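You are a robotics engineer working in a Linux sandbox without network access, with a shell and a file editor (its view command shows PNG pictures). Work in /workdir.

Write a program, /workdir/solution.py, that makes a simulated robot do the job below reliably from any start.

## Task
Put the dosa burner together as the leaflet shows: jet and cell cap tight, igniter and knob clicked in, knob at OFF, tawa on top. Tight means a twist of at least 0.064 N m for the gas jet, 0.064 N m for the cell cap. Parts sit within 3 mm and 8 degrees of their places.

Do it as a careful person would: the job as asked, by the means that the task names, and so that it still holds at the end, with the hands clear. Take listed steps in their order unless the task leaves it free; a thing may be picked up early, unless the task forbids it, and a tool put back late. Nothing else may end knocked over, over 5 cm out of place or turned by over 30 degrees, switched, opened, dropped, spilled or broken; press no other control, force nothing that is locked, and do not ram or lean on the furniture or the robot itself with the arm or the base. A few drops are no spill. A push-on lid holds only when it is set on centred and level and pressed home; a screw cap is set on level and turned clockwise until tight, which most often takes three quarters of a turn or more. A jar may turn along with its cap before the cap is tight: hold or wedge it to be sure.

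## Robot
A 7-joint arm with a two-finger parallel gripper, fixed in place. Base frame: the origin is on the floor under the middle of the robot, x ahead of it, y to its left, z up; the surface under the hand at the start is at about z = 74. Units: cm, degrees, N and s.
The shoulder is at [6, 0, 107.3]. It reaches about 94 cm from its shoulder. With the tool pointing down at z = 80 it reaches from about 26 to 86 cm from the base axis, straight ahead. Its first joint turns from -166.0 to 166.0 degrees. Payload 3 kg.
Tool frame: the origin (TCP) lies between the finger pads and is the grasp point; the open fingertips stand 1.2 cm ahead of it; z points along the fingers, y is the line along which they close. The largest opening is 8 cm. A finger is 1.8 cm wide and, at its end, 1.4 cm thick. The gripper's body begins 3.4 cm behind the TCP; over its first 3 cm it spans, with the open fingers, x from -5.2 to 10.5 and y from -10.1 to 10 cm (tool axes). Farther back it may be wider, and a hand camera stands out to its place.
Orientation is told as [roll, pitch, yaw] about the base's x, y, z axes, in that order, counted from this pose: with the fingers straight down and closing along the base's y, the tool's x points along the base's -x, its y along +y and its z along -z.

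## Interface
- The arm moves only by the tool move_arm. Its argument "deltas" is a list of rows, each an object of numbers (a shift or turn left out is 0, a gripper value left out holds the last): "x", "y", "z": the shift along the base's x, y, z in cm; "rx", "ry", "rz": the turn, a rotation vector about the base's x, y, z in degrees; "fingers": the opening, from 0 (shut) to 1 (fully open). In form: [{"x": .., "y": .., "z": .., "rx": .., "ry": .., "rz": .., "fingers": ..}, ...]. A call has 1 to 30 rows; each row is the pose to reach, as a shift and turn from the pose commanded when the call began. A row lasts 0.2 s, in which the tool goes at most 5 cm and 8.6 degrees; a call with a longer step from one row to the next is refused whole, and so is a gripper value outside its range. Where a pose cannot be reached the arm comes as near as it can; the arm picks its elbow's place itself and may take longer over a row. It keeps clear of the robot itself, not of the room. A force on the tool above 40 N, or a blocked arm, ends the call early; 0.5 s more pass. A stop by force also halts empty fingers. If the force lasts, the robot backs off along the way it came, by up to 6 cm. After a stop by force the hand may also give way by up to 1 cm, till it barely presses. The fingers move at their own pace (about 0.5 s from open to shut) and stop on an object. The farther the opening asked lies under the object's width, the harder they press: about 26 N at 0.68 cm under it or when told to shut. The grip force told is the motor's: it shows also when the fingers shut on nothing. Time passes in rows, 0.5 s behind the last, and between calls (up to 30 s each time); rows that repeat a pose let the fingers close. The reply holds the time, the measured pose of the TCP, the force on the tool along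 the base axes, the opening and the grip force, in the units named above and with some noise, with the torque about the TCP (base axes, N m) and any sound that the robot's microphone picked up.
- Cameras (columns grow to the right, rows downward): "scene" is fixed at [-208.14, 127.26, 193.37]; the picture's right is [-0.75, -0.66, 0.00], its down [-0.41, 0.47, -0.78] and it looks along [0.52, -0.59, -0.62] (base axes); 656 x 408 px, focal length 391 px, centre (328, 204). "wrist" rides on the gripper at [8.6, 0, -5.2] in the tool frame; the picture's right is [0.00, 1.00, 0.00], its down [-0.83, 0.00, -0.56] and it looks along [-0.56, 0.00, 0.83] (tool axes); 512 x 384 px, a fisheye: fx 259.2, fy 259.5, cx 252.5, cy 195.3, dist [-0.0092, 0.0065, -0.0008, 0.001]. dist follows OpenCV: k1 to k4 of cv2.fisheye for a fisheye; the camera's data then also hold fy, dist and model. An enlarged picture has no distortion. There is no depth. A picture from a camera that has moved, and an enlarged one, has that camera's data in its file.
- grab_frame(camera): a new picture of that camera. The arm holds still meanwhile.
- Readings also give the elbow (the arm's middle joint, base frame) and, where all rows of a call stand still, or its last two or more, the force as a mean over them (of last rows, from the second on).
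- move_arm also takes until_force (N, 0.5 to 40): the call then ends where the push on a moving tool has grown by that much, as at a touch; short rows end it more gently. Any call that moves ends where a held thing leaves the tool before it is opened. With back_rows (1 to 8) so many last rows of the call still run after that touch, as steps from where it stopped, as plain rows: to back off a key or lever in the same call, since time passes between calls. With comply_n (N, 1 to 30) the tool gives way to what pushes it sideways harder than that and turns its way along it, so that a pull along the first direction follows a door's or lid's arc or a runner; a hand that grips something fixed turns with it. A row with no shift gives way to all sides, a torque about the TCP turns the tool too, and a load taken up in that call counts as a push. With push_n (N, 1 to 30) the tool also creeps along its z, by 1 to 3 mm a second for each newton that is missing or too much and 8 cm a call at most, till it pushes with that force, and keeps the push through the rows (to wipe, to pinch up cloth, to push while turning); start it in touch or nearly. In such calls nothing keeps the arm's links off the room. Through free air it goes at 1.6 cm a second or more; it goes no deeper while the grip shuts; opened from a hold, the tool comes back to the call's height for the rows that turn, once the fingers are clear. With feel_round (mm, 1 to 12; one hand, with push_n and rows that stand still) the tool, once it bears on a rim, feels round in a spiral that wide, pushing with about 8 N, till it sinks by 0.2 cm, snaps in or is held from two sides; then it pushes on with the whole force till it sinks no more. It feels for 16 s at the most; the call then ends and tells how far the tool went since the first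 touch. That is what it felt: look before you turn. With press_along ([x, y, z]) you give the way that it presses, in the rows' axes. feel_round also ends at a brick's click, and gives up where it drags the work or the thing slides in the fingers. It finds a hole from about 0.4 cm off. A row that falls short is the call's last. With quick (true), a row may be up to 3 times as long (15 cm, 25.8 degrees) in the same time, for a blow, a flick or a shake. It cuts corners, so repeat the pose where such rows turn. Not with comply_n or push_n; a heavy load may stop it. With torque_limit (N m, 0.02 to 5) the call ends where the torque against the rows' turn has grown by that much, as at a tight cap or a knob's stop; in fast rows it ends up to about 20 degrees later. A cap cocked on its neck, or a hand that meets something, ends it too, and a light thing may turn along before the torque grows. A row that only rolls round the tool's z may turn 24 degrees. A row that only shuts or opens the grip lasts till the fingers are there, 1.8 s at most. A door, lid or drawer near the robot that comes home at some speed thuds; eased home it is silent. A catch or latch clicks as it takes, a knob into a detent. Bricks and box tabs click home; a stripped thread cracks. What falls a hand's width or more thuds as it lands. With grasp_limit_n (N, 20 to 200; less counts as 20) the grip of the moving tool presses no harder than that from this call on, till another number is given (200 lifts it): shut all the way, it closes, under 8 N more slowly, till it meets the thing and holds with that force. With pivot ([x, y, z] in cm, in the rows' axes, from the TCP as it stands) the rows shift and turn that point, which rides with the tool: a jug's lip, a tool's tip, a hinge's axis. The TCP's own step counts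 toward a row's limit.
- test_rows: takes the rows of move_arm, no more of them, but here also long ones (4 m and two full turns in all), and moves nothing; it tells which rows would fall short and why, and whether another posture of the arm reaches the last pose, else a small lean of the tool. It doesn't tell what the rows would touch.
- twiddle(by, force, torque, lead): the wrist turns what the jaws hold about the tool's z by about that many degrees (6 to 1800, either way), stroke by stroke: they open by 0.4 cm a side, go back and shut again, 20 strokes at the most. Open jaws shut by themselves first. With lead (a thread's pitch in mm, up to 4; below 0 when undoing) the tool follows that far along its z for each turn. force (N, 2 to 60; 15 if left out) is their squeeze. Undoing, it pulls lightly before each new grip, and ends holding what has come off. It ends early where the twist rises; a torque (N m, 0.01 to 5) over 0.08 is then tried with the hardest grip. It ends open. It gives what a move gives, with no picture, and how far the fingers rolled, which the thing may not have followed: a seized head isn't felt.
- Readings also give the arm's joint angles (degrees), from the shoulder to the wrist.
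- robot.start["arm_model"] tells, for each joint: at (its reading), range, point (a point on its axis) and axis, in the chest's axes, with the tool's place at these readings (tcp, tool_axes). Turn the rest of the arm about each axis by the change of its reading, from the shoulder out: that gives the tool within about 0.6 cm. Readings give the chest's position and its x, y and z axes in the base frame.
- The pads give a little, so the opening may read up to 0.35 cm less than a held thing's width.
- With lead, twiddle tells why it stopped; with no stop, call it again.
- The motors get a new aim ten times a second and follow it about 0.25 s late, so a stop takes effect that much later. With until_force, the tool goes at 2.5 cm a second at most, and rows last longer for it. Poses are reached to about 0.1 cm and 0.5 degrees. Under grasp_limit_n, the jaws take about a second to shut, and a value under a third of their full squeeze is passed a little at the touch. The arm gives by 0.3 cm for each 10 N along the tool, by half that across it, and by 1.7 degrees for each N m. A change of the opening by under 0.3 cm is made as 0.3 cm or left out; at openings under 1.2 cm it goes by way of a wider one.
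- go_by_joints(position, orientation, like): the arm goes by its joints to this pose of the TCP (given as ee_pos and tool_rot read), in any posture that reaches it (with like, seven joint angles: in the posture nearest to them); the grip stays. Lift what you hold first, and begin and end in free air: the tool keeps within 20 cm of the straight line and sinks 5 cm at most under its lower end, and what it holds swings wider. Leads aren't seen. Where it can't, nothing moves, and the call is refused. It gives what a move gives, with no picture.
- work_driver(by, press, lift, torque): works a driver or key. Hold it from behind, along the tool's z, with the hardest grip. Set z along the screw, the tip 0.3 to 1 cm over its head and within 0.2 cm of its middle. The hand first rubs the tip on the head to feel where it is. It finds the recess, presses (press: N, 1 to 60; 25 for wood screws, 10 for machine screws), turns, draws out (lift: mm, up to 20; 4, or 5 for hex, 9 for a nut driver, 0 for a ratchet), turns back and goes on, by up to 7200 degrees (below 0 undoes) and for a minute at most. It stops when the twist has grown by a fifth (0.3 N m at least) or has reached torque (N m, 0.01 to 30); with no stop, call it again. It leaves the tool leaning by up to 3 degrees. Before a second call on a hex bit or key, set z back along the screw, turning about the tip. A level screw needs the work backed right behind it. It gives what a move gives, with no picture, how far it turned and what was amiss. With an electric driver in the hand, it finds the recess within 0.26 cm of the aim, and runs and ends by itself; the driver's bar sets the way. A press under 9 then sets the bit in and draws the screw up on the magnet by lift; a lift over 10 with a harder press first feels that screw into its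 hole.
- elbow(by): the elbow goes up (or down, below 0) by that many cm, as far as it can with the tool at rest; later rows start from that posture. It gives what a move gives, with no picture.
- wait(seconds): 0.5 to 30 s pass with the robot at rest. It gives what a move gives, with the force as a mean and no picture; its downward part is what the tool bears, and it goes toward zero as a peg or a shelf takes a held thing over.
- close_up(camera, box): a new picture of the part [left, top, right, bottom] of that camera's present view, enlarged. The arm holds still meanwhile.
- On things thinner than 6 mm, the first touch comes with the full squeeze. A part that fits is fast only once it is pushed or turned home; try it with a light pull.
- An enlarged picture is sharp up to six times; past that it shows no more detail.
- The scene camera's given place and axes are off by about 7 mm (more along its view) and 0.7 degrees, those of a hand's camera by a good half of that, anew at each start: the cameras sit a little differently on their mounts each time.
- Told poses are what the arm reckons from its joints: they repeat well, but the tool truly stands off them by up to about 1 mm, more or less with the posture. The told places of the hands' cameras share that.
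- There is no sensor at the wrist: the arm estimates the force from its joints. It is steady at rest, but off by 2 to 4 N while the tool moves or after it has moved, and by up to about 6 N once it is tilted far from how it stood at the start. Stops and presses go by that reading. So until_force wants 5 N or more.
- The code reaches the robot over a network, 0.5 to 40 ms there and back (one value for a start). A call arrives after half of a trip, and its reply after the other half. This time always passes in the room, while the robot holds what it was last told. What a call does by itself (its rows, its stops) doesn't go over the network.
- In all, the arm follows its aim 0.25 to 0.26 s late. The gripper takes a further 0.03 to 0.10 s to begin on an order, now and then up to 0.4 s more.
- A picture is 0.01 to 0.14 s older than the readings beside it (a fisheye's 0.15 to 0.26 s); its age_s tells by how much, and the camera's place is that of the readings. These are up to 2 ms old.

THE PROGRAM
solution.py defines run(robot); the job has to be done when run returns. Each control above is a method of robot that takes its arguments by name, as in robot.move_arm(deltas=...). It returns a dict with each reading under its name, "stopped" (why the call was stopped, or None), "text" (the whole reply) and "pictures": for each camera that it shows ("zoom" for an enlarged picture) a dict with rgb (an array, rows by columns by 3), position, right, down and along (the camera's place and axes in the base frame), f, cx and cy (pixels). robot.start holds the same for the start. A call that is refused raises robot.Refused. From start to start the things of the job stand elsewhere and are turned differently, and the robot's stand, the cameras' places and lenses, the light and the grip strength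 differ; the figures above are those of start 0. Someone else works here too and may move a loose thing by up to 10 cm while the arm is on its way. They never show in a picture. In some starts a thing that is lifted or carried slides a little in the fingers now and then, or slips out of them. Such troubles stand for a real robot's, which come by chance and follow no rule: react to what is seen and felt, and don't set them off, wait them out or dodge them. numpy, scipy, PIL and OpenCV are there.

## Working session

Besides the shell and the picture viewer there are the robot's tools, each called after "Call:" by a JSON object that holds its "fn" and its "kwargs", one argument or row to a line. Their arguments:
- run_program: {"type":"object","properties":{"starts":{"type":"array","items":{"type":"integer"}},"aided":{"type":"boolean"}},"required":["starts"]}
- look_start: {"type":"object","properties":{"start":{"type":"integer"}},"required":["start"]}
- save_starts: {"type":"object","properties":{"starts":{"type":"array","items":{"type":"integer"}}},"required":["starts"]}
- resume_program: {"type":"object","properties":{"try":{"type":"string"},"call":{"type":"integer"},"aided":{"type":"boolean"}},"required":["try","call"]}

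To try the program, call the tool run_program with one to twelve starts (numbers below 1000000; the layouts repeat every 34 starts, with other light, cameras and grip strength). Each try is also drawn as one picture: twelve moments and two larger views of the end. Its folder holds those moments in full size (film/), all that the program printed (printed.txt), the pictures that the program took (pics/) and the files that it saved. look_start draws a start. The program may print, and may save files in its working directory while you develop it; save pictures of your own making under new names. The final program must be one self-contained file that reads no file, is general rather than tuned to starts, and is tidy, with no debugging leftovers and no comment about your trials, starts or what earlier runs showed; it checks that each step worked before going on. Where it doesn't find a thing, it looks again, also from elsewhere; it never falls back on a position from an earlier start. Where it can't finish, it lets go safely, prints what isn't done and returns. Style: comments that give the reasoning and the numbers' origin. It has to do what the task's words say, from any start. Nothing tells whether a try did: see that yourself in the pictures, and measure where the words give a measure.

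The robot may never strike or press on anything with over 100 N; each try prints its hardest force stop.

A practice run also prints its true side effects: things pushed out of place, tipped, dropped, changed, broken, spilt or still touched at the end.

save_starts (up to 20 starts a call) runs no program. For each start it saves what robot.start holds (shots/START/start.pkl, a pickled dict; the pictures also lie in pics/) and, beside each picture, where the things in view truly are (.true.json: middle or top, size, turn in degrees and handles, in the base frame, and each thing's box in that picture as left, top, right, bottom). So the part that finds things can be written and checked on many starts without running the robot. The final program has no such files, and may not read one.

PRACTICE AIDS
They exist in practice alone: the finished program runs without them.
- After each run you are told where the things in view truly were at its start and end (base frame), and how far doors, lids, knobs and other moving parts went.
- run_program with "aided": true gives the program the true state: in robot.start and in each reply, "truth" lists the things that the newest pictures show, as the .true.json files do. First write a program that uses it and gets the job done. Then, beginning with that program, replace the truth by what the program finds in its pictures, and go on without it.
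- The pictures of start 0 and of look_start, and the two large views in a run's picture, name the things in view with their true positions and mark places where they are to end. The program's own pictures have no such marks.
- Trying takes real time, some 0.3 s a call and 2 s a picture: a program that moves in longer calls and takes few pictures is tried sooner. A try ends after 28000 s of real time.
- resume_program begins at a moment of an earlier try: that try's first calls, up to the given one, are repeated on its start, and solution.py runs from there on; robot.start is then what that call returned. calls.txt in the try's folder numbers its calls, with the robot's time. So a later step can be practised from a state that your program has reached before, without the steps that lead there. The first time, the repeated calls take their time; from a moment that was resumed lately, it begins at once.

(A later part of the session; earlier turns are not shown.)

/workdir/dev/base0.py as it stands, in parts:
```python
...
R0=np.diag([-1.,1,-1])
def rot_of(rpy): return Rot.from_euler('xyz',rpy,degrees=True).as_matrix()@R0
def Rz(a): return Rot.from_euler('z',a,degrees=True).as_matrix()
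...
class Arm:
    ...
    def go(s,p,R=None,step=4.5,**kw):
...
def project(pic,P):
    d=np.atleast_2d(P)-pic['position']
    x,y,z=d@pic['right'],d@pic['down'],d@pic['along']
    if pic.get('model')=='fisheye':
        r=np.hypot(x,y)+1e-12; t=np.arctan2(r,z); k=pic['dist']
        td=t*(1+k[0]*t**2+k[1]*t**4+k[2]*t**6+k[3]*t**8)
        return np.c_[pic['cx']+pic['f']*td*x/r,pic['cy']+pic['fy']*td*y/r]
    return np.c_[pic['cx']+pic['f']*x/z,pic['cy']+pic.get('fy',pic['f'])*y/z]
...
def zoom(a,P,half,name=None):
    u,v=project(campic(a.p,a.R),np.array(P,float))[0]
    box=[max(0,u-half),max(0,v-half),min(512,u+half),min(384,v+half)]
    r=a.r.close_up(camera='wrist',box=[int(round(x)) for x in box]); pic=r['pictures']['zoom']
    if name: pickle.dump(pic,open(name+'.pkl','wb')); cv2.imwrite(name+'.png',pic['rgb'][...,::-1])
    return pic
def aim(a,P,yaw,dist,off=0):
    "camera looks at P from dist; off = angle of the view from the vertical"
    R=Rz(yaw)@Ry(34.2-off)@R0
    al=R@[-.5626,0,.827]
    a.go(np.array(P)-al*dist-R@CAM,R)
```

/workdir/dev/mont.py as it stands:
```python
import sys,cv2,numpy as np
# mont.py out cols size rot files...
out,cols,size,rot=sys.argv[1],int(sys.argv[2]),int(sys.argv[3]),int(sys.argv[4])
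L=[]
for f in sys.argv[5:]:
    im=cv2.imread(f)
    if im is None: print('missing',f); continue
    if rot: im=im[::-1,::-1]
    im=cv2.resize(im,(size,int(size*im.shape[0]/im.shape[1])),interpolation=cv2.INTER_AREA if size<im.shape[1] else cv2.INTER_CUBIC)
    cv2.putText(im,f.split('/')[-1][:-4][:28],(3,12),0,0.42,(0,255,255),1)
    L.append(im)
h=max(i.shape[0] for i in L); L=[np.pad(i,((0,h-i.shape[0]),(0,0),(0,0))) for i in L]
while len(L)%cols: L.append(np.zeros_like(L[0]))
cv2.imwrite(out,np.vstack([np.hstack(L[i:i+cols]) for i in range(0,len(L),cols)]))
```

View /workdir/dev/m.png

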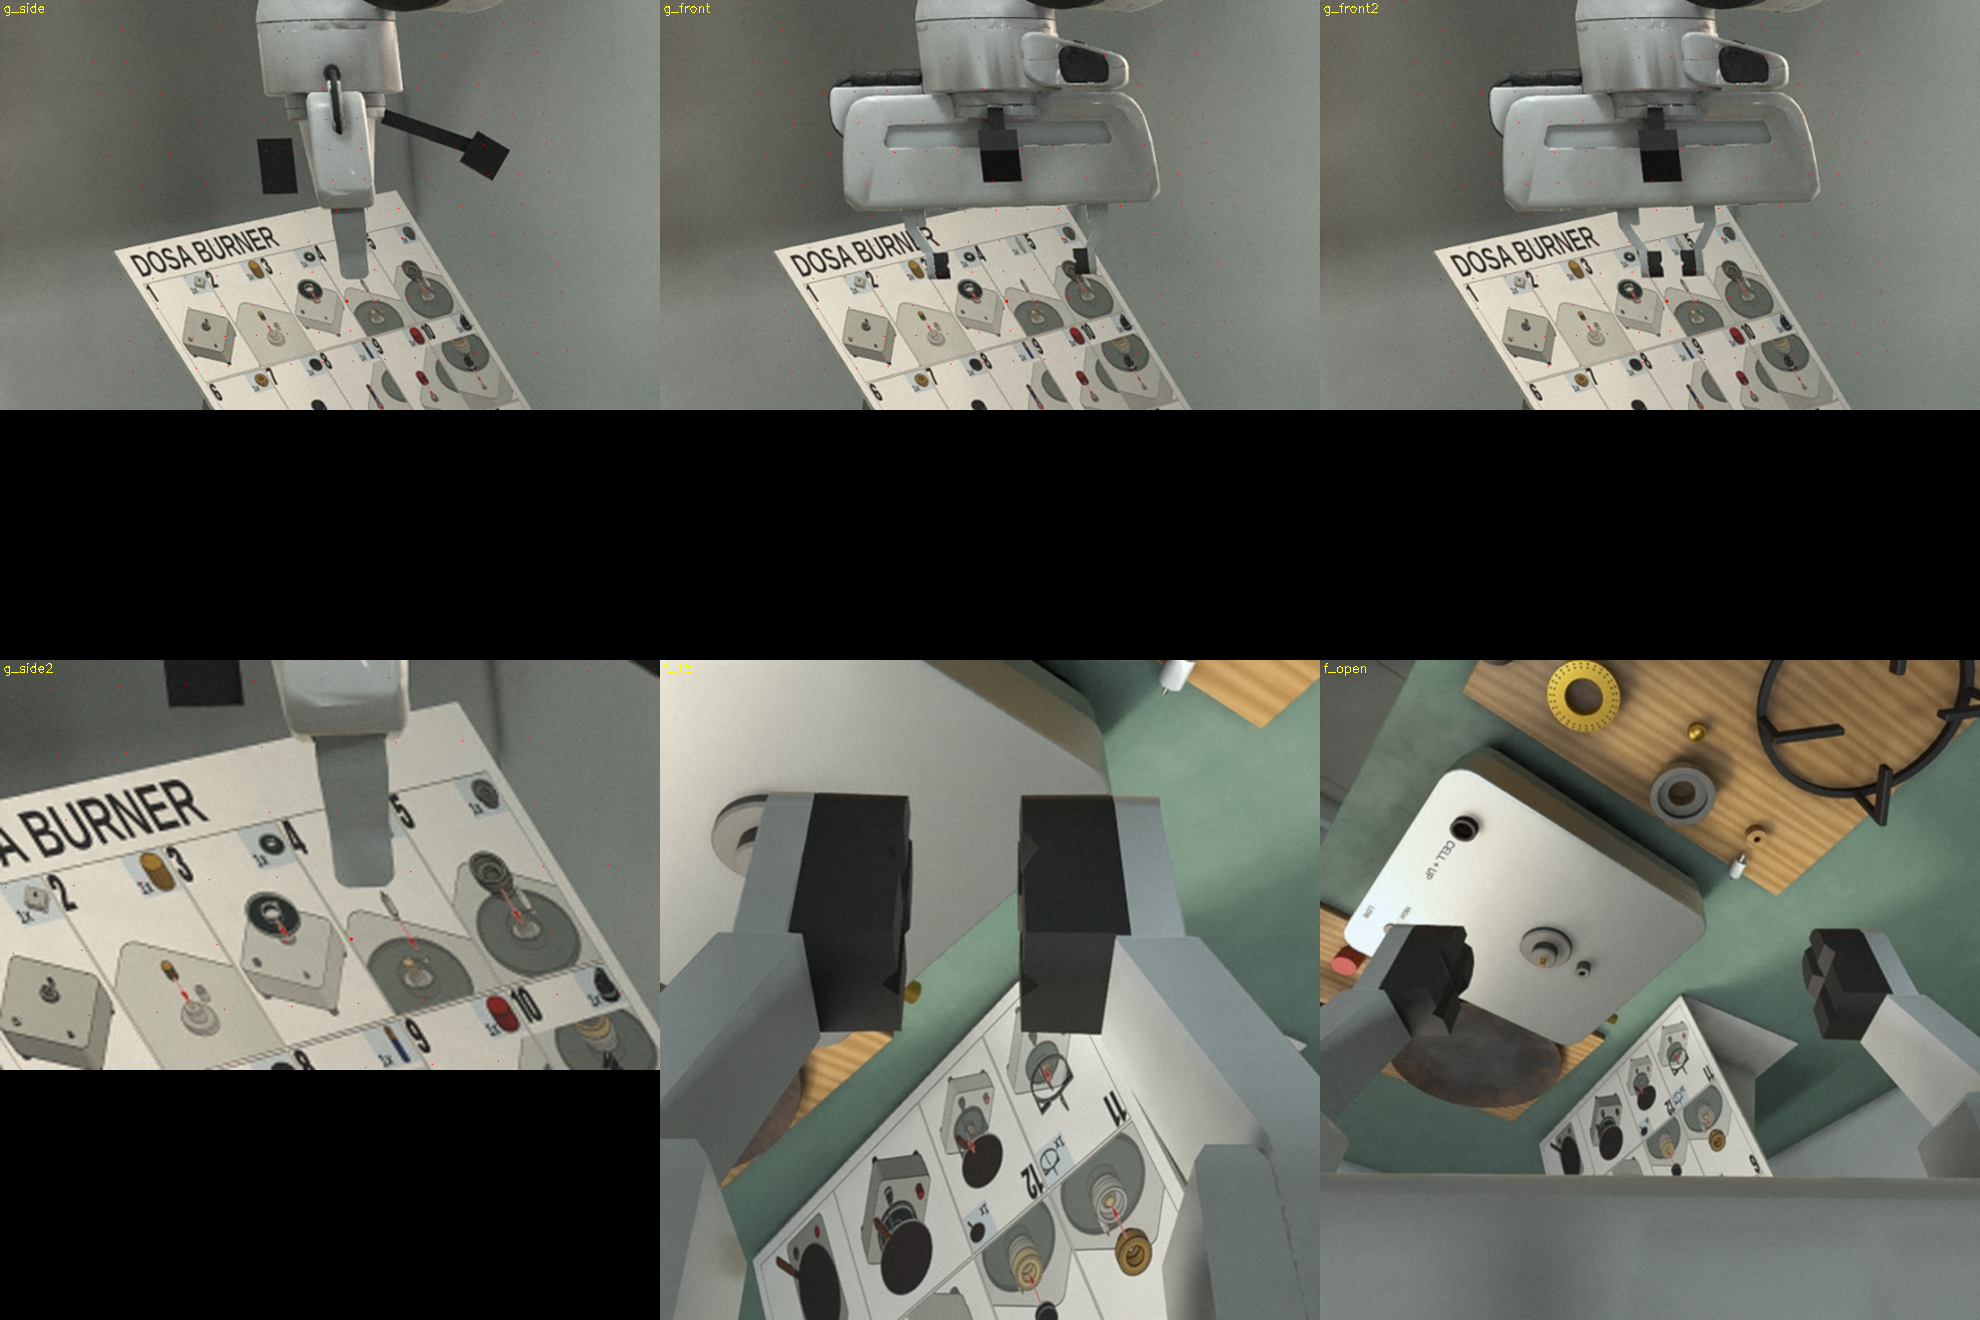

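```bash
cd /workdir; sed -i 's/        print(s.last\[.text.\].*/        if s.last["stopped"]: print("STOP",s.last["stopped"])/' dev/base0.py; cat dev/base0.py > solution.py; cat >> solution.py <<'E'
def grab(a,name):
    pic=a.r.grab_frame(camera='wrist')['pictures']['wrist']
    pickle.dump(pic,open(name+'.pkl','wb'))
def run(robot):
    a=Arm(robot)
    T={t['name']:t for t in robot.start['truth']}
    b=T['steel burner body']; c=np.array(b['centre']); B=Rz(b['yaw'])
    W=lambda x,y,z: np.r_[(c+B@[x,y,0])[:2],z]
    yaw=b['yaw']+90
    a.go(W(0,0,108),Rz(yaw)@R0)
    for i,(dy,d,off) in enumerate([(0,26,34),(-50,26,34),(50,26,34),(90,28,10),(90,30,60),(140,26,34),(0,24,5),(0,40,34)]):
        aim(a,W(0,-3,81),yaw+dy,d,off); robot.wait(seconds=.7)
        grab(a,f'b{i}_all')
        zoom(a,W(0,4,82),40,f'b{i}_c');zoom(a,W(-7.2,-10.5,81),32,f'b{i}_cell');zoom(a,W(7.5,-10.5,81),32,f'b{i}_knob')
    a.go(W(0,0,108),Rz(yaw)@R0)
    for n,t in T.items():
        if n in('steel burner body','parts board'): continue
        big=t['size'][0]>10
        side=-1 if (B.T@(np.array(t['centre'])-c))[0]>0 else 1
        for i,(dy,d,off) in enumerate([(0,36 if big else 24,10),(0,36 if big else 26,45),(0 if big else side*30,36 if big else 30,66)]):
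            aim(a,t['centre'],yaw+dy,d,off); robot.wait(seconds=.7)
            zoom(a,t['centre'],max(32,t['size'][0]*.62/d*259),n.split()[-1]+str(i))
        a.go(a.p+[0,0,12])
E
```

```text
(no output)
```

Call:
{"fn": "run_program", "kwargs": {
  "starts": [0],
  "aided": true
}}

```text
start 0: the program ran to its end; ended at 135 s after 160 calls; force stops 0; side effects: none; picture: runs/007_start0/film.png
truly, at the start (base frame, cm): steel burner body middle [49.6, 39.7, 78.7], turned -45.0 degrees; drip pan middle [14.9, 59.9, 75.7], turned -131.0 degrees; burner cup middle [38.5, 57.0, 76.3], turned -46.0 degrees; flame ring middle [32.4, 51.0, 75.8], turned -46.0 degrees; burner top middle [29.7, 43.3, 75.7], turned 43.0 degrees; round pan stand middle [33.2, 73.1, 78.0], turned -46.0 degrees; igniter cell middle [74.2, 8.6, 77.5], turned -40.0 degrees; black iron tawa middle [71.5, 20.2, 77.4], turned -130.0 degrees; gas jet middle [29.1, 55.0, 75.7], turned -41.0 degrees; spark igniter middle [44.4, 67.2, 75.6], turned 65.0 degrees; gas knob middle [68.9, 3.3, 76.2], turned -40.0 degrees; cell cap middle [56.6, 14.9, 75.9], turned -40.0 degrees; parts board middle [71.1, 19.7, 75.1], turned -40.0 degrees
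truly, at the end (base frame, cm): steel burner body middle [49.6, 39.7, 78.7], turned -45.0 degrees; drip pan middle [14.9, 59.9, 75.7], turned -131.0 degrees; burner cup middle [38.5, 57.0, 76.3], turned -46.0 degrees; flame ring middle [32.4, 51.0, 75.8], turned -46.0 degrees; burner top middle [29.7, 43.3, 75.7], turned 43.0 degrees; round pan stand middle [33.2, 73.1, 78.0], turned -46.0 degrees; black iron tawa middle [71.5, 20.2, 77.4], turned -130.0 degrees; gas jet middle [29.1, 55.0, 75.7], turned -41.0 degrees; spark igniter middle [44.4, 67.2, 75.6], turned 65.0 degrees
```

```bash
cd /workdir; cat runs/007_start0/printed.txt | head; cat > dev/t2.py <<'E'
import pickle,glob,cv2
for f in glob.glob('runs/007_start0/b?_all.pkl'): cv2.imwrite(f[:-3]+'png',pickle.load(open(f,'rb'))['rgb'][...,::-1])
E
python3 dev/t2.py; D=runs/007_start0; python3 dev/mont.py dev/m.png 4 500 1 $D/b4_*.png $D/{jet,pan,igniter,cup,ring,top,cell,cap,knob,stand,tawa}2.png $D/tawa0.png
```

```text
(no output)
```

View /workdir/dev/m.png

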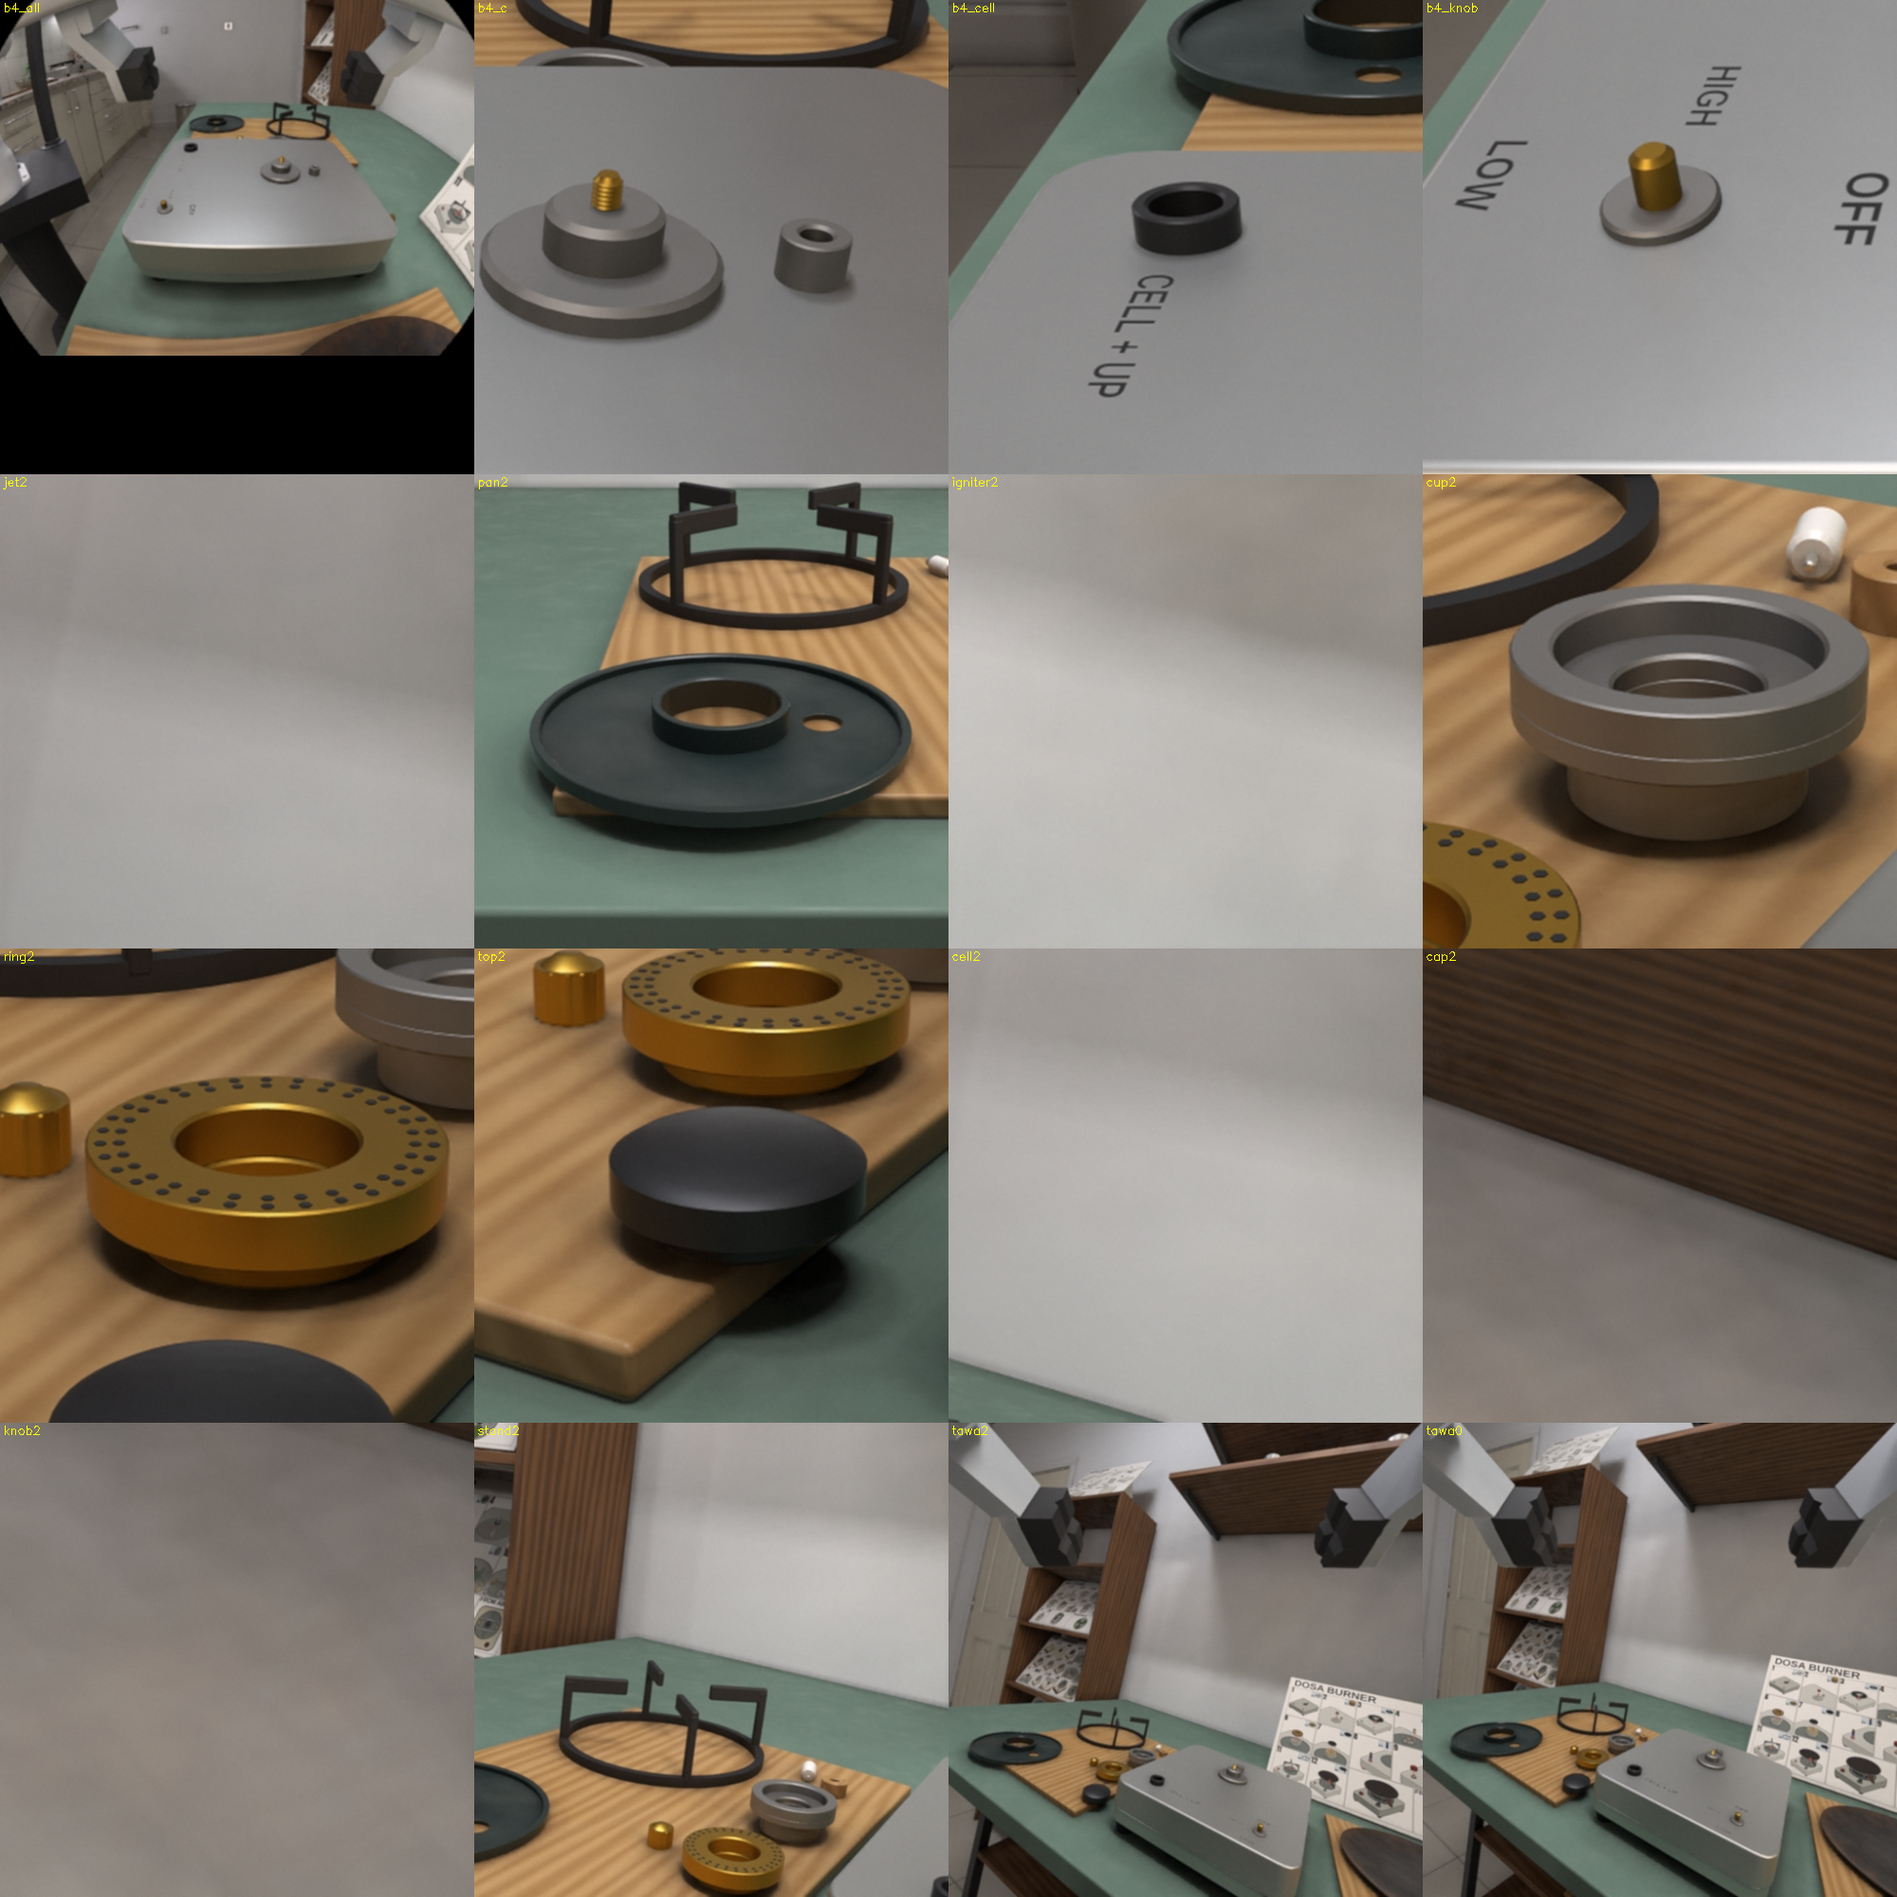

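```bash
cd /workdir; cat > dev/meas.py <<'E'
"""dev-only: multi-view measuring of circles"""
import sys; sys.path.insert(0,'dev')
from base0 import *
from scipy.optimize import least_squares
from scipy.ndimage import map_coordinates
def load(f):
    p=pickle.load(open(f,'rb')); A=np.c_[p['right'],p['down'],p['along']]
    u,_,vt=np.linalg.svd(A); p['A0']=u@vt; p['e0']=np.array(p['position'])
    p['L']=cv2.GaussianBlur(np.log(p['rgb'].astype(np.float32)+25),(0,0),1.2)
    return p
def cam(p,m):
    A=p['A0']@Rot.from_rotvec(m[:3],degrees=True).as_matrix(); q=dict(p)
    q.update(right=A[:,0],down=A[:,1],along=A[:,2],position=p['e0']+p['A0']@m[3:]); return q
def ray(p,u,v):
    d=p['right']*(u-p['cx'])/p['f']+p['down']*(v-p['cy'])/p['f']+p['along']; return d/np.linalg.norm(d)
def onz(p,u,v,z):
    d=ray(p,u,v); return p['position']+d*(z-p['position'][2])/d[2]
def circ(c,r,n=72):
    a=np.arange(n)*2*np.pi/n; return c+r*np.c_[np.cos(a),np.sin(a),0*a], np.c_[-np.sin(a),np.cos(a),0*a]
def match(p,P,T,k):
    uv=project(p,P); t=project(p,P+T*.01)-uv; t/=np.linalg.norm(t,axis=1)[:,None]; n=np.c_[-t[:,1],t[:,0]]
    s=np.arange(-k-1,k+1.01,.5); Q=uv[:,None]+n[:,None]*s[None,:,None]
    pr=np.stack([map_coordinates(p['L'][...,c],[Q[...,1],Q[...,0]],order=1,mode='nearest') for c in range(3)],-1)
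    g=np.linalg.norm(pr[:,4:]-pr[:,:-4],axis=-1); s=s[2:-2]
    j=np.argmax(g*np.exp(-.5*(s/k)**2),1); i=np.arange(len(P))
    ok=(g[i,j]>.04)&(j>0)&(j<len(s)-1)&(uv.min(1)>3)&(uv.max(1)<508); j=np.clip(j,1,len(s)-2)
    a,b,c=g[i,j-1],g[i,j],g[i,j+1]; o=np.clip(.25*(a-c)/(a-2*b+c-1e-9),-.5,.5)
    return uv+n*(s[j]+o)[:,None],n,ok
def draw(p,curves,sc=2):
    im=cv2.resize(p['rgb'][...,::-1],None,fx=sc,fy=sc,interpolation=cv2.INTER_CUBIC)
    for P in curves:
        for u,v in (project(p,P)+.5)*sc-.5:
            if abs(u)<5000 and abs(v)<5000: cv2.circle(im,(int(round(u)),int(round(v))),1,(0,255,0),-1)
    return im
E
cat > dev/t3.py <<'E'
from meas import *
D='runs/007_start0/'
c=np.array([49.6,39.7,0]);B=Rz(-45)
V={(i,k):load(f'{D}b{i}_{k}.pkl') for i in range(8) for k in ('c','cell','knob')}
# crude points: brass blobs and dark tube
obs=[]
for (i,k),p in V.items():
    rgb=p['rgb'].astype(float)
    if k=='cell': m=(rgb.max(2)<.45*np.median(rgb.max(2)))
    else: m=(rgb[...,0]>2.2*rgb[...,2]+10)
    n,lab,st,ce=cv2.connectedComponentsWithStats(m.astype(np.uint8))
    if n<2: continue
    d=np.linalg.norm(ce[1:]-256,axis=1)+1e4*(st[1:,4]<100); j=np.argmin(d)+1
    obs.append((i,k,ce[j]))
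ks=['c','cell','knob']
def res(x):
    return np.r_[np.concatenate([project(cam(V[i,k],x[:6]),c+B@x[6+3*ks.index(k):9+3*ks.index(k)])[0]-uv for i,k,uv in obs]),x[:6]/.4]
r=least_squares(res,np.r_[np.zeros(6),0,3,83,-7.5,-10.5,81,7.5,-10.5,81],loss='soft_l1',f_scale=2)
print(r.x.round(2)); print(r.fun.round(1))
E
cd /workdir; PYTHONPATH=dev python3 dev/t3.py
```

```text
Traceback (most recent call last):
  File "/workdir/dev/t3.py", line 1, in <module>
    from meas import *
  File "/workdir/dev/meas.py", line 3, in <module>
    from base0 import *
  File "/workdir/dev/base0.py", line 1, in <module>
    import numpy as np, cv2, pickle
ModuleNotFoundError: No module named 'cv2'
```

```bash
cd /workdir; echo $PYTHONPATH; python3 dev/t3.py
```

```text
[-2.500e-01 -3.000e-02  4.000e-02  4.400e-01 -4.000e-02  8.700e-01
 -8.000e-02  1.430e+00  8.316e+01 -7.320e+00 -1.089e+01  8.157e+01
  7.100e+00 -1.093e+01  8.185e+01]
[ 0.  -0.5  2.   1.8  0.6 -0.2  0.7  1.1 -3.2 -1.6 -0.5  4.   1.5  1.1
  1.3  3.3  0.7 -3.2  0.  -0.6  0.2 -2.8 -4.  -0.   0.5 -1.3 -1.  -1.2
  0.1  0.3 -0.5 -0.1 -0.2 -1.  -0.1  0.9 -1.  -0.6 -2.8 -0.1  1.5  0.9
  0.4  0.9  0.4  1.1 -0.2 -0.4 -0.6 -0.1  0.1  1.1 -0.1  2.2]
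```

```bash
cd /workdir; cat > dev/t4.py <<'E'
from meas import *
np.set_printoptions(suppress=True,linewidth=160)
D='runs/007_start0/'
c=np.array([49.6,39.7,0]);B=Rz(-45)
V={(i,k):load(f'{D}b{i}_{k}.pkl') for i in range(8) for k in ('c','cell','knob')}
m=np.array([-.25,-.03,.04,.44,-.04,.87])
# profile view: intersect pixels with the vertical plane through an axis, facing the camera, and print a grid
def grid(p,ctr,name,rs,zs,sc=3,crop=None):
    p=cam(p,m); e=p['position']-ctr; e[2]=0; e/=np.linalg.norm(e); s=np.array([-e[1],e[0],0])
    R,Z=np.meshgrid(np.arange(rs[0],rs[1],.01),np.arange(zs[1],zs[0],-.01))
    P=np.r_[ctr[:2],0]+R.reshape(-1,1)*s+Z.reshape(-1,1)*np.array([0,0,1.])
    uv=project(p,P).astype(np.float32).reshape(*R.shape,2)
    im=cv2.remap(p['rgb'],uv[...,0],uv[...,1],cv2.INTER_CUBIC)[...,::-1].copy()
    for r in np.arange(np.ceil(rs[0]*2)/2,rs[1],.5):
        for z in np.arange(np.ceil(zs[0]*2)/2,zs[1],.5):
            cv2.circle(im,(int((r-rs[0])*100),int((zs[1]-z)*100)),2,(0,0,255) if abs(r)<.01 else (0,255,0),-1)
    for z in np.arange(np.ceil(zs[0]),zs[1]): cv2.putText(im,str(z),(0,int((zs[1]-z)*100)),0,.5,(255,255,0))
    return im
ims=[grid(V[4,'c'],c+B@[-.08,1.43,0],'',(-2.6,5.4),(80,84)),np.hstack([grid(V[4,'cell'],c+B@[-7.32,-10.89,0],'',(-2,2),(80,84)),grid(V[4,'knob'],c+B@[7.1,-10.93,0],'',(-2,2),(80,84))])]
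cv2.imwrite('dev/m.png',np.hstack(ims))
E
python3 dev/t4.py
```

```text
(no output)
```

View /workdir/dev/m.png

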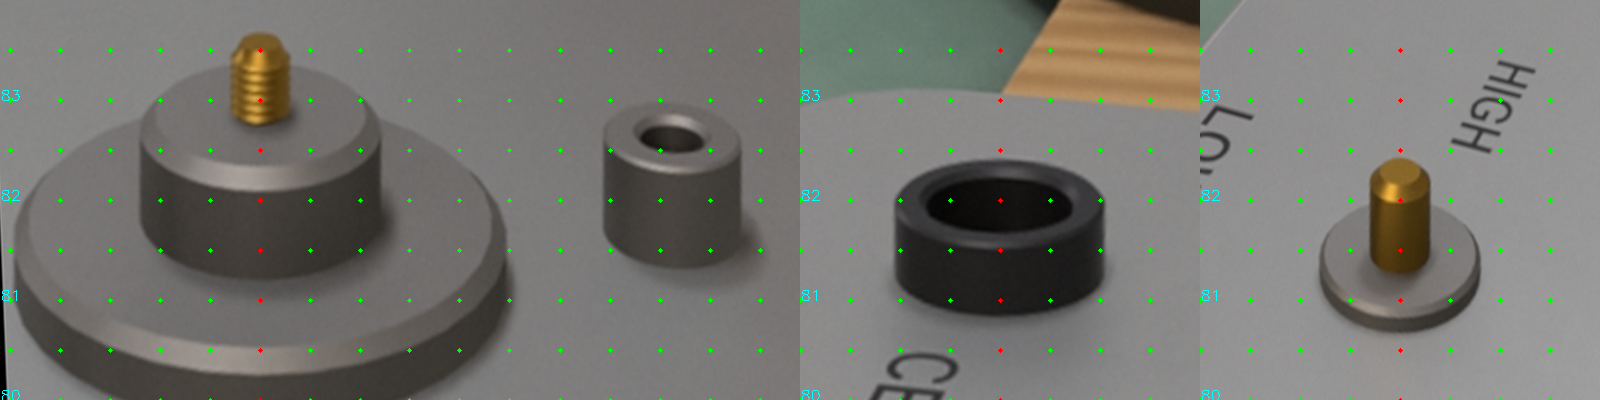

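```bash
cd /workdir; python3 - <<'E'
s=open('dev/base0.py').read()
s=s.replace('''        if s.last["stopped"]:''','''        if np.linalg.norm(np.array(s.last['ee_pos'])-p)>.6:
            print('SHORT',p,s.last['text'][:400]); s.p=np.array(s.last['ee_pos']); s.R=rot_of(s.last['tool_rot'])
        if s.last["stopped"]:''')
open('dev/base0.py','w').write(s)
E
cat dev/base0.py > solution.py; cat >> solution.py <<'E'
def run(robot):
    a=Arm(robot)
    T={t['name'].split()[-1]:t for t in robot.start['truth']}
    b=T['body']; c=np.array(b['centre']); B=Rz(b['yaw'])
    W=lambda x,y,z: np.r_[(c+B@[x,y,0])[:2],z]
    yaw=b['yaw']+90
    a.go(W(0,0,108),Rz(yaw)@R0)
    for n,views in (('stand',[(0,32,8),(-45,36,68)]),('jet',[(0,20,15),(20,26,62)]),('igniter',[(0,20,5),(-70,22,40)]),('cap',[(0,20,15),(70,28,62)]),('knob',[(0,20,8),(-90,36,66),(10,26,60)]),('cell',[(-30,22,20),(-10,28,60)]),('tawa',[(0,36,10),(-90,48,62)])):
        t=T[n]
        for i,(dy,d,off) in enumerate(views):
            aim(a,t['centre'],yaw+dy,d,off); robot.wait(seconds=.7)
            zoom(a,t['centre'],max(32,t['size'][0]*.62/d*259),n+str(i))
            if n=='tawa': zoom(a,t['handles'][0],50,'handle'+str(i))
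            a.go(a.p+[0,0,10])
    L=np.array([90.8,49.2,87.3]); ex=Rz(-42)@[1,0,0]; ey=Rz(-42)@[0,.64,.77]
    a.go(W(0,0,112),Rz(yaw)@R0)
    aim(a,L+ex*12-ey*10,48,34,45); zoom(a,L+ex*13-ey*9,40,'above');  zoom(a,L+ex*-15-ey*9,40,'p11'); zoom(a,L+ex*3-ey*9,50,'whole'); zoom(a,L+ex*16,40,'p10')
E
```

```text
(no output)
```

Call:
{"fn": "run_program", "kwargs": {
  "starts": [0],
  "aided": true
}}

```text
start 0: the program ran to its end; ended at 88 s after 69 calls; force stops 0; side effects: none; picture: runs/008_start0/film.png
truly, at the start (base frame, cm): steel burner body middle [49.6, 39.7, 78.7], turned -45.0 degrees; drip pan middle [14.9, 59.9, 75.7], turned -131.0 degrees; burner cup middle [38.5, 57.0, 76.3], turned -46.0 degrees; flame ring middle [32.4, 51.0, 75.8], turned -46.0 degrees; burner top middle [29.7, 43.3, 75.7], turned 43.0 degrees; round pan stand middle [33.2, 73.1, 78.0], turned -46.0 degrees; igniter cell middle [74.2, 8.6, 77.5], turned -40.0 degrees; black iron tawa middle [71.5, 20.2, 77.4], turned -130.0 degrees; gas jet middle [29.1, 55.0, 75.7], turned -41.0 degrees; spark igniter middle [44.4, 67.2, 75.6], turned 65.0 degrees; gas knob middle [68.9, 3.3, 76.2], turned -40.0 degrees; cell cap middle [56.6, 14.9, 75.9], turned -40.0 degrees; parts board middle [71.1, 19.7, 75.1], turned -40.0 degrees
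truly, at the end (base frame, cm): steel burner body middle [49.6, 39.7, 78.7], turned -45.0 degrees; drip pan middle [14.9, 59.9, 75.7], turned -131.0 degrees; burner cup middle [38.5, 57.0, 76.3], turned -46.0 degrees; flame ring middle [32.4, 51.0, 75.8], turned -46.0 degrees; round pan stand middle [33.2, 73.1, 78.0], turned -46.0 degrees; black iron tawa middle [71.5, 20.2, 77.4], turned -130.0 degrees; spark igniter middle [44.4, 67.2, 75.6], turned 65.0 degrees; parts board middle [71.1, 19.7, 75.1], turned -40.0 degrees; dosa burner leaflet middle [90.8, 49.2, 87.3], turned -42.0 degrees
6]
moment: [0.2, 0.11, 0.24]
width: 8.01
finger_force: 0.0
joint angles: [56.4, 61.7, 18.2, 26.4, -9.2, 110.5, 21.0]
elbow: [21.3, 27.71, 115.42]
out of reach, approached as far as the arm can: row 7 (row 7: the arm is stretched; short by 2.4 cm and 2.0 degrees)
joints allow a turn about the tool's z
SHORT [ 38.29  64.   113.08] time: 6.4
ee_pos: [38.22, 63.88, 103.63]
tool_rot: [0.1, 18.7, 44.8]
contact_force: [-0.2, 0.7, 0.9]
moment: [0.06, 0.02, 0.32]
width: 8.01
finger_force: 0.0
joint angles: [57.2, 59.9, 14.1, 28.5, -5.6, 109.9, 20.4]
elbow: [21.3, 27.4, 116.19]
out of reach, approached as far as the arm can: row 1 (row 1: the arm is stretched; short by 2.8 cm and 0.0 degrees)
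joints allow a turn about the tool's z 
SHORT [46.67500236 69.47500236 86.79274017] time: 25.7
ee_pos: [42.28, 64.37, 88.84]
tool_rot: [1.7, 18.3, 49.6]
contact_force: [0.1, 1.8, -0.1]
moment: [-0.1, 0.12, 0.32]
width: 8.01
finger_force: 0.0
joint angles: [64.6, 75.1, -23.0, 23.4, 26.0, 101.3, 6.4]
elbow: [22.9, 28.0, 108.08]
out of reach, approached as far as the arm can: row 8 (row 8: the arm is stretched; short by 3.0 cm and 5.0 degrees)
joints allow a turn about the tool's z 
SHORT [42.28 64.37 98.84] time: 28.0
ee_pos: [42.22, 64.14, 93.21]
tool_rot: [1.6, 18.0, 49.0]
contact_force: [-0.4, -0.4, 0.6]
moment: [0.18, 0.15, 0.12]
width: 8.01
finger_force: 0.1
joint angles: [64.1, 71.4, -20.9, 23.4, 23.6, 104.2, 7.5]
elbow: [22.8, 27.91, 110.11]
out of reach, approached as far as the arm can: row 2 (row 2: the arm is stretched; short by 2.3 cm and 0.0 degrees)
joints allow a turn about the tool's 
SHORT [ 71.10624462  19.80624462 114.58969456] time: 76.0
ee_pos: [70.99, 19.77, 110.88]
tool_rot: [0.0, 23.9, 45.2]
contact_force: [-0.7, 1.2, -0.1]
moment: [0.05, 0.03, 0.21]
width: 8.01
finger_force: 0.0
joint angles: [23.5, 55.1, -10.3, 26.2, -3.4, 120.2, -30.4]
elbow: [34.59, 10.9, 118.69]
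out of reach, approached as far as the arm can: row 2 (row 2: the arm is stretched; short by 0.5 cm and 0.0 degrees)
joints allow a turn about the tool
SHORT [ 85.64169365  25.53740181 100.13923378] time: 88.0
ee_pos: [84.67, 25.71, 100.3]
tool_rot: [0.0, -10.2, 48.1]
contact_force: [-0.9, 0.4, -1.0]
moment: [-0.23, -0.41, 0.24]
width: 8.01
finger_force: 0.1
joint angles: [20.7, 67.1, -15.0, 24.9, 19.5, 80.2, -34.1]
elbow: [36.91, 9.39, 112.18]
out of reach, approached as far as the arm can: row 10 (row 10: the arm is stretched; short by 1.0 cm and 0.0 degrees)
joints allow a turn about the t
```

```bash
cd /workdir; cat > dev/truth.py <<'E'
import json,numpy as np
def truth(s):
    T={}
    for c in ('scene','wrist'):
        for t in json.load(open(f'/workdir/shots/{s}/pics/000_{c}.true.json'))['things']:
            T[t['name'].split()[-1]]=t
    return T
if __name__=='__main__':
    R={}
    for s in range(34):
        for k,t in truth(s).items(): R.setdefault(k,[]).append((round(float(np.hypot(t['centre'][0]-6,t['centre'][1]))),s))
    for k,v in R.items(): v.sort(); print(k,v[:2],v[-6:])
E
python3 dev/truth.py; D=runs/008_start0; python3 dev/mont.py dev/m.png 4 450 1 $D/{stand0,stand1,knob0,knob1,tawa0,tawa1,handle0,handle1,above,p11,whole,p10}.png
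```

```text
body [(52, 25), (53, 4)] [(65, 6), (65, 9), (65, 32), (67, 17), (67, 19), (70, 16)]
pan [(48, 27), (50, 12)] [(66, 10), (66, 15), (66, 19), (67, 9), (69, 31), (70, 2)]
cup [(56, 27), (57, 12)] [(69, 28), (69, 33), (71, 6), (71, 31), (72, 9), (73, 16)]
ring [(47, 27), (49, 8)] [(61, 33), (62, 2), (62, 9), (63, 6), (63, 31), (64, 16)]
top [(40, 12), (42, 8)] [(53, 15), (53, 28), (54, 2), (54, 10), (56, 16), (56, 31)]
stand [(69, 27), (70, 12)] [(82, 33), (83, 2), (83, 6), (83, 9), (84, 16), (84, 31)]
cell [(57, 25), (63, 2)] [(72, 21), (72, 28), (73, 12), (74, 18), (75, 5), (77, 32)]
tawa [(60, 25), (62, 4)] [(74, 28), (75, 18), (76, 5), (77, 17), (78, 32), (80, 16)]
jet [(50, 12), (56, 13)] [(68, 19), (68, 28), (69, 2), (69, 14), (71, 6), (72, 16)]
igniter [(69, 12), (71, 30)] [(80, 16), (80, 17), (80, 19), (81, 15), (81, 28), (84, 6)]
knob [(50, 25), (56, 2)] [(67, 23), (68, 5), (68, 12), (68, 18), (69, 17), (71, 32)]
cap [(45, 25), (46, 4)] [(58, 28), (59, 18), (60, 5), (61, 17), (62, 32), (64, 16)]
board [(58, 12), (59, 30)] [(71, 27), (72, 23), (73, 6), (74, 16), (74, 31), (75, 5)]
```

View /workdir/dev/m.png

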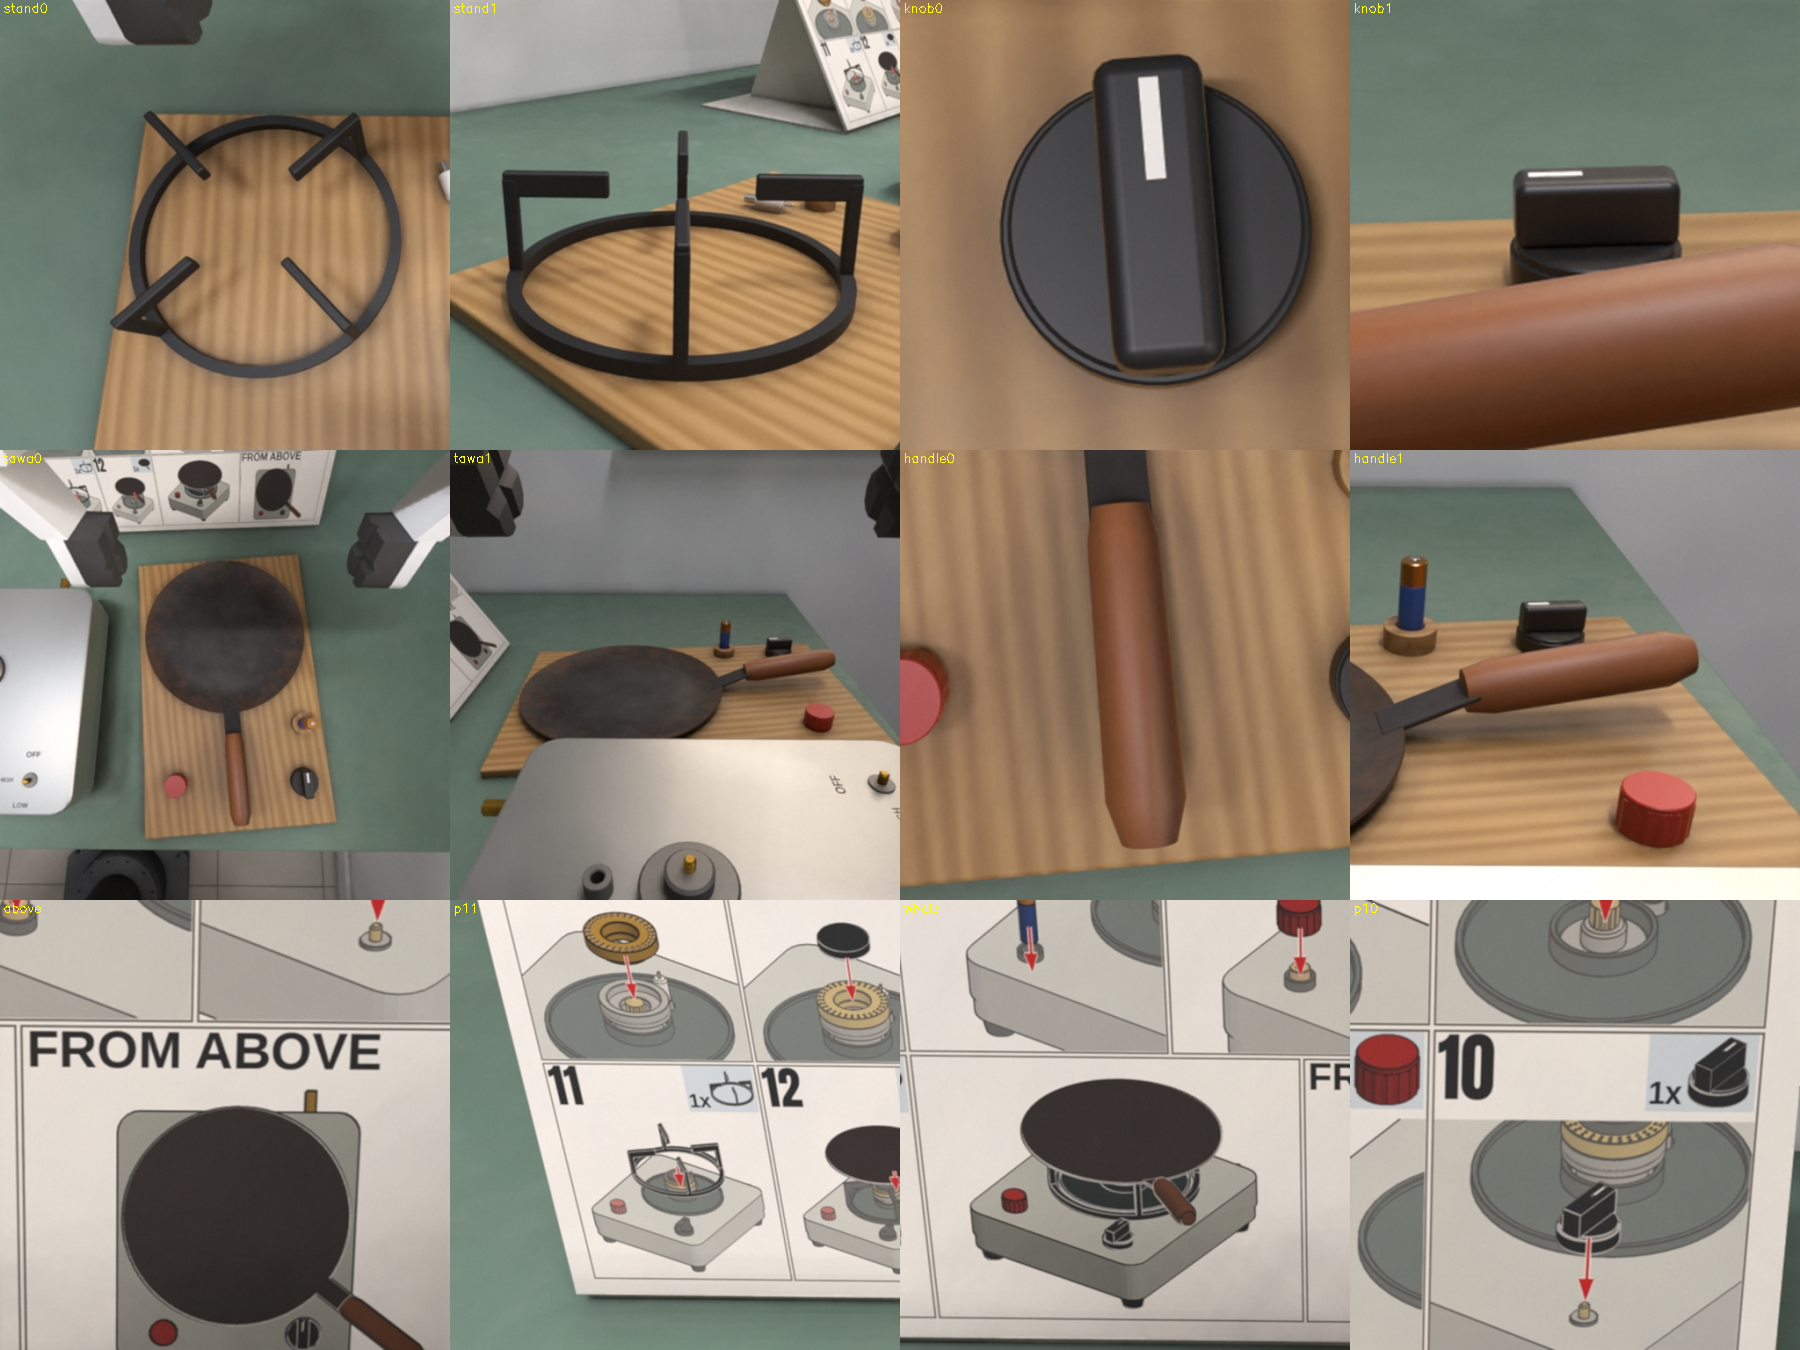

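```bash
cd /workdir; cat > dev/t5.py <<'E'
from meas import *
from truth import truth
T=truth(0)
m=np.array([-.25,-.03,.04,.44,-.04,.87])
def grid(f,ctr,rs,zs,k=100,s=None,up=(0,0,1.),st=.5):
    p=cam(load(f),m); ctr=np.array(ctr,float); e=p['position']-ctr; e[2]=0; e/=np.linalg.norm(e)
    if s is None: s=np.array([-e[1],e[0],0])
    R,Z=np.meshgrid(rs[0]+np.arange(round((rs[1]-rs[0])*k))/k,zs[1]-np.arange(round((zs[1]-zs[0])*k))/k)
    P=ctr+R.reshape(-1,1)*s+Z.reshape(-1,1)*np.array(up)
    uv=project(p,P).astype(np.float32).reshape(*R.shape,2)
    im=cv2.remap(p['rgb'],uv[...,0],uv[...,1],cv2.INTER_CUBIC)[...,::-1].copy()
    im=(255*(im/255.)**.65).astype(np.uint8)
    for r in np.arange(np.ceil(rs[0]/st)*st,rs[1],st):
        for z in np.arange(np.ceil(zs[0]/st)*st,zs[1],st):
            cv2.circle(im,(int((r-rs[0])*k),int((zs[1]-z)*k)),2,(0,0,255) if abs(r)<.01 or abs(z)<.01 else (0,255,0),-1)
    return im
A='runs/007_start0/';Bq='runs/008_start0/'
C=lambda n,z=75:np.r_[T[n]['centre'][:2],z]
if __name__=='__main__':
    r1=np.hstack([grid(A+'cup2.pkl',C('cup'),(-3.3,3.3),(-1.5,4.5)),grid(A+'ring2.pkl',C('ring'),(-3.3,3.3),(-1.5,4.5)),grid(A+'top2.pkl',C('top'),(-2.4,2.4),(-1.5,4.5)),grid(Bq+'cell1.pkl',C('cell'),(-1,1),(-.5,5.5))])
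    r2=np.hstack([grid(Bq+'jet1.pkl',C('jet'),(-1.2,1.2),(-1,3)),grid(Bq+'cap1.pkl',C('cap'),(-1.8,1.8),(-1,3)),grid(Bq+'knob1.pkl',C('knob'),(-2,2),(-1,3),s=Rz(50)@[1,0,0]),
      grid(Bq+'knob0.pkl',C('knob',77.5),(-2,2),(-2,2),s=Rz(50)@[1,0,0],up=Rz(50)@[0,1,0]),grid(Bq+'igniter1.pkl',C('igniter',75.6),(-3,3),(-2,2),s=Rz(65)@[1,0,0],up=Rz(65)@[0,1,0])])
    r3=np.hstack([grid(A+'pan2.pkl',C('pan'),(-10,10),(-4,6),k=50,st=1),grid(Bq+'stand1.pkl',C('stand'),(-10,10),(-2,8),k=50,st=1)])
    cv2.imwrite('dev/m.png',np.vstack([r1,r2,r3]))
E
python3 dev/t5.py
```

```text
(no output)
```

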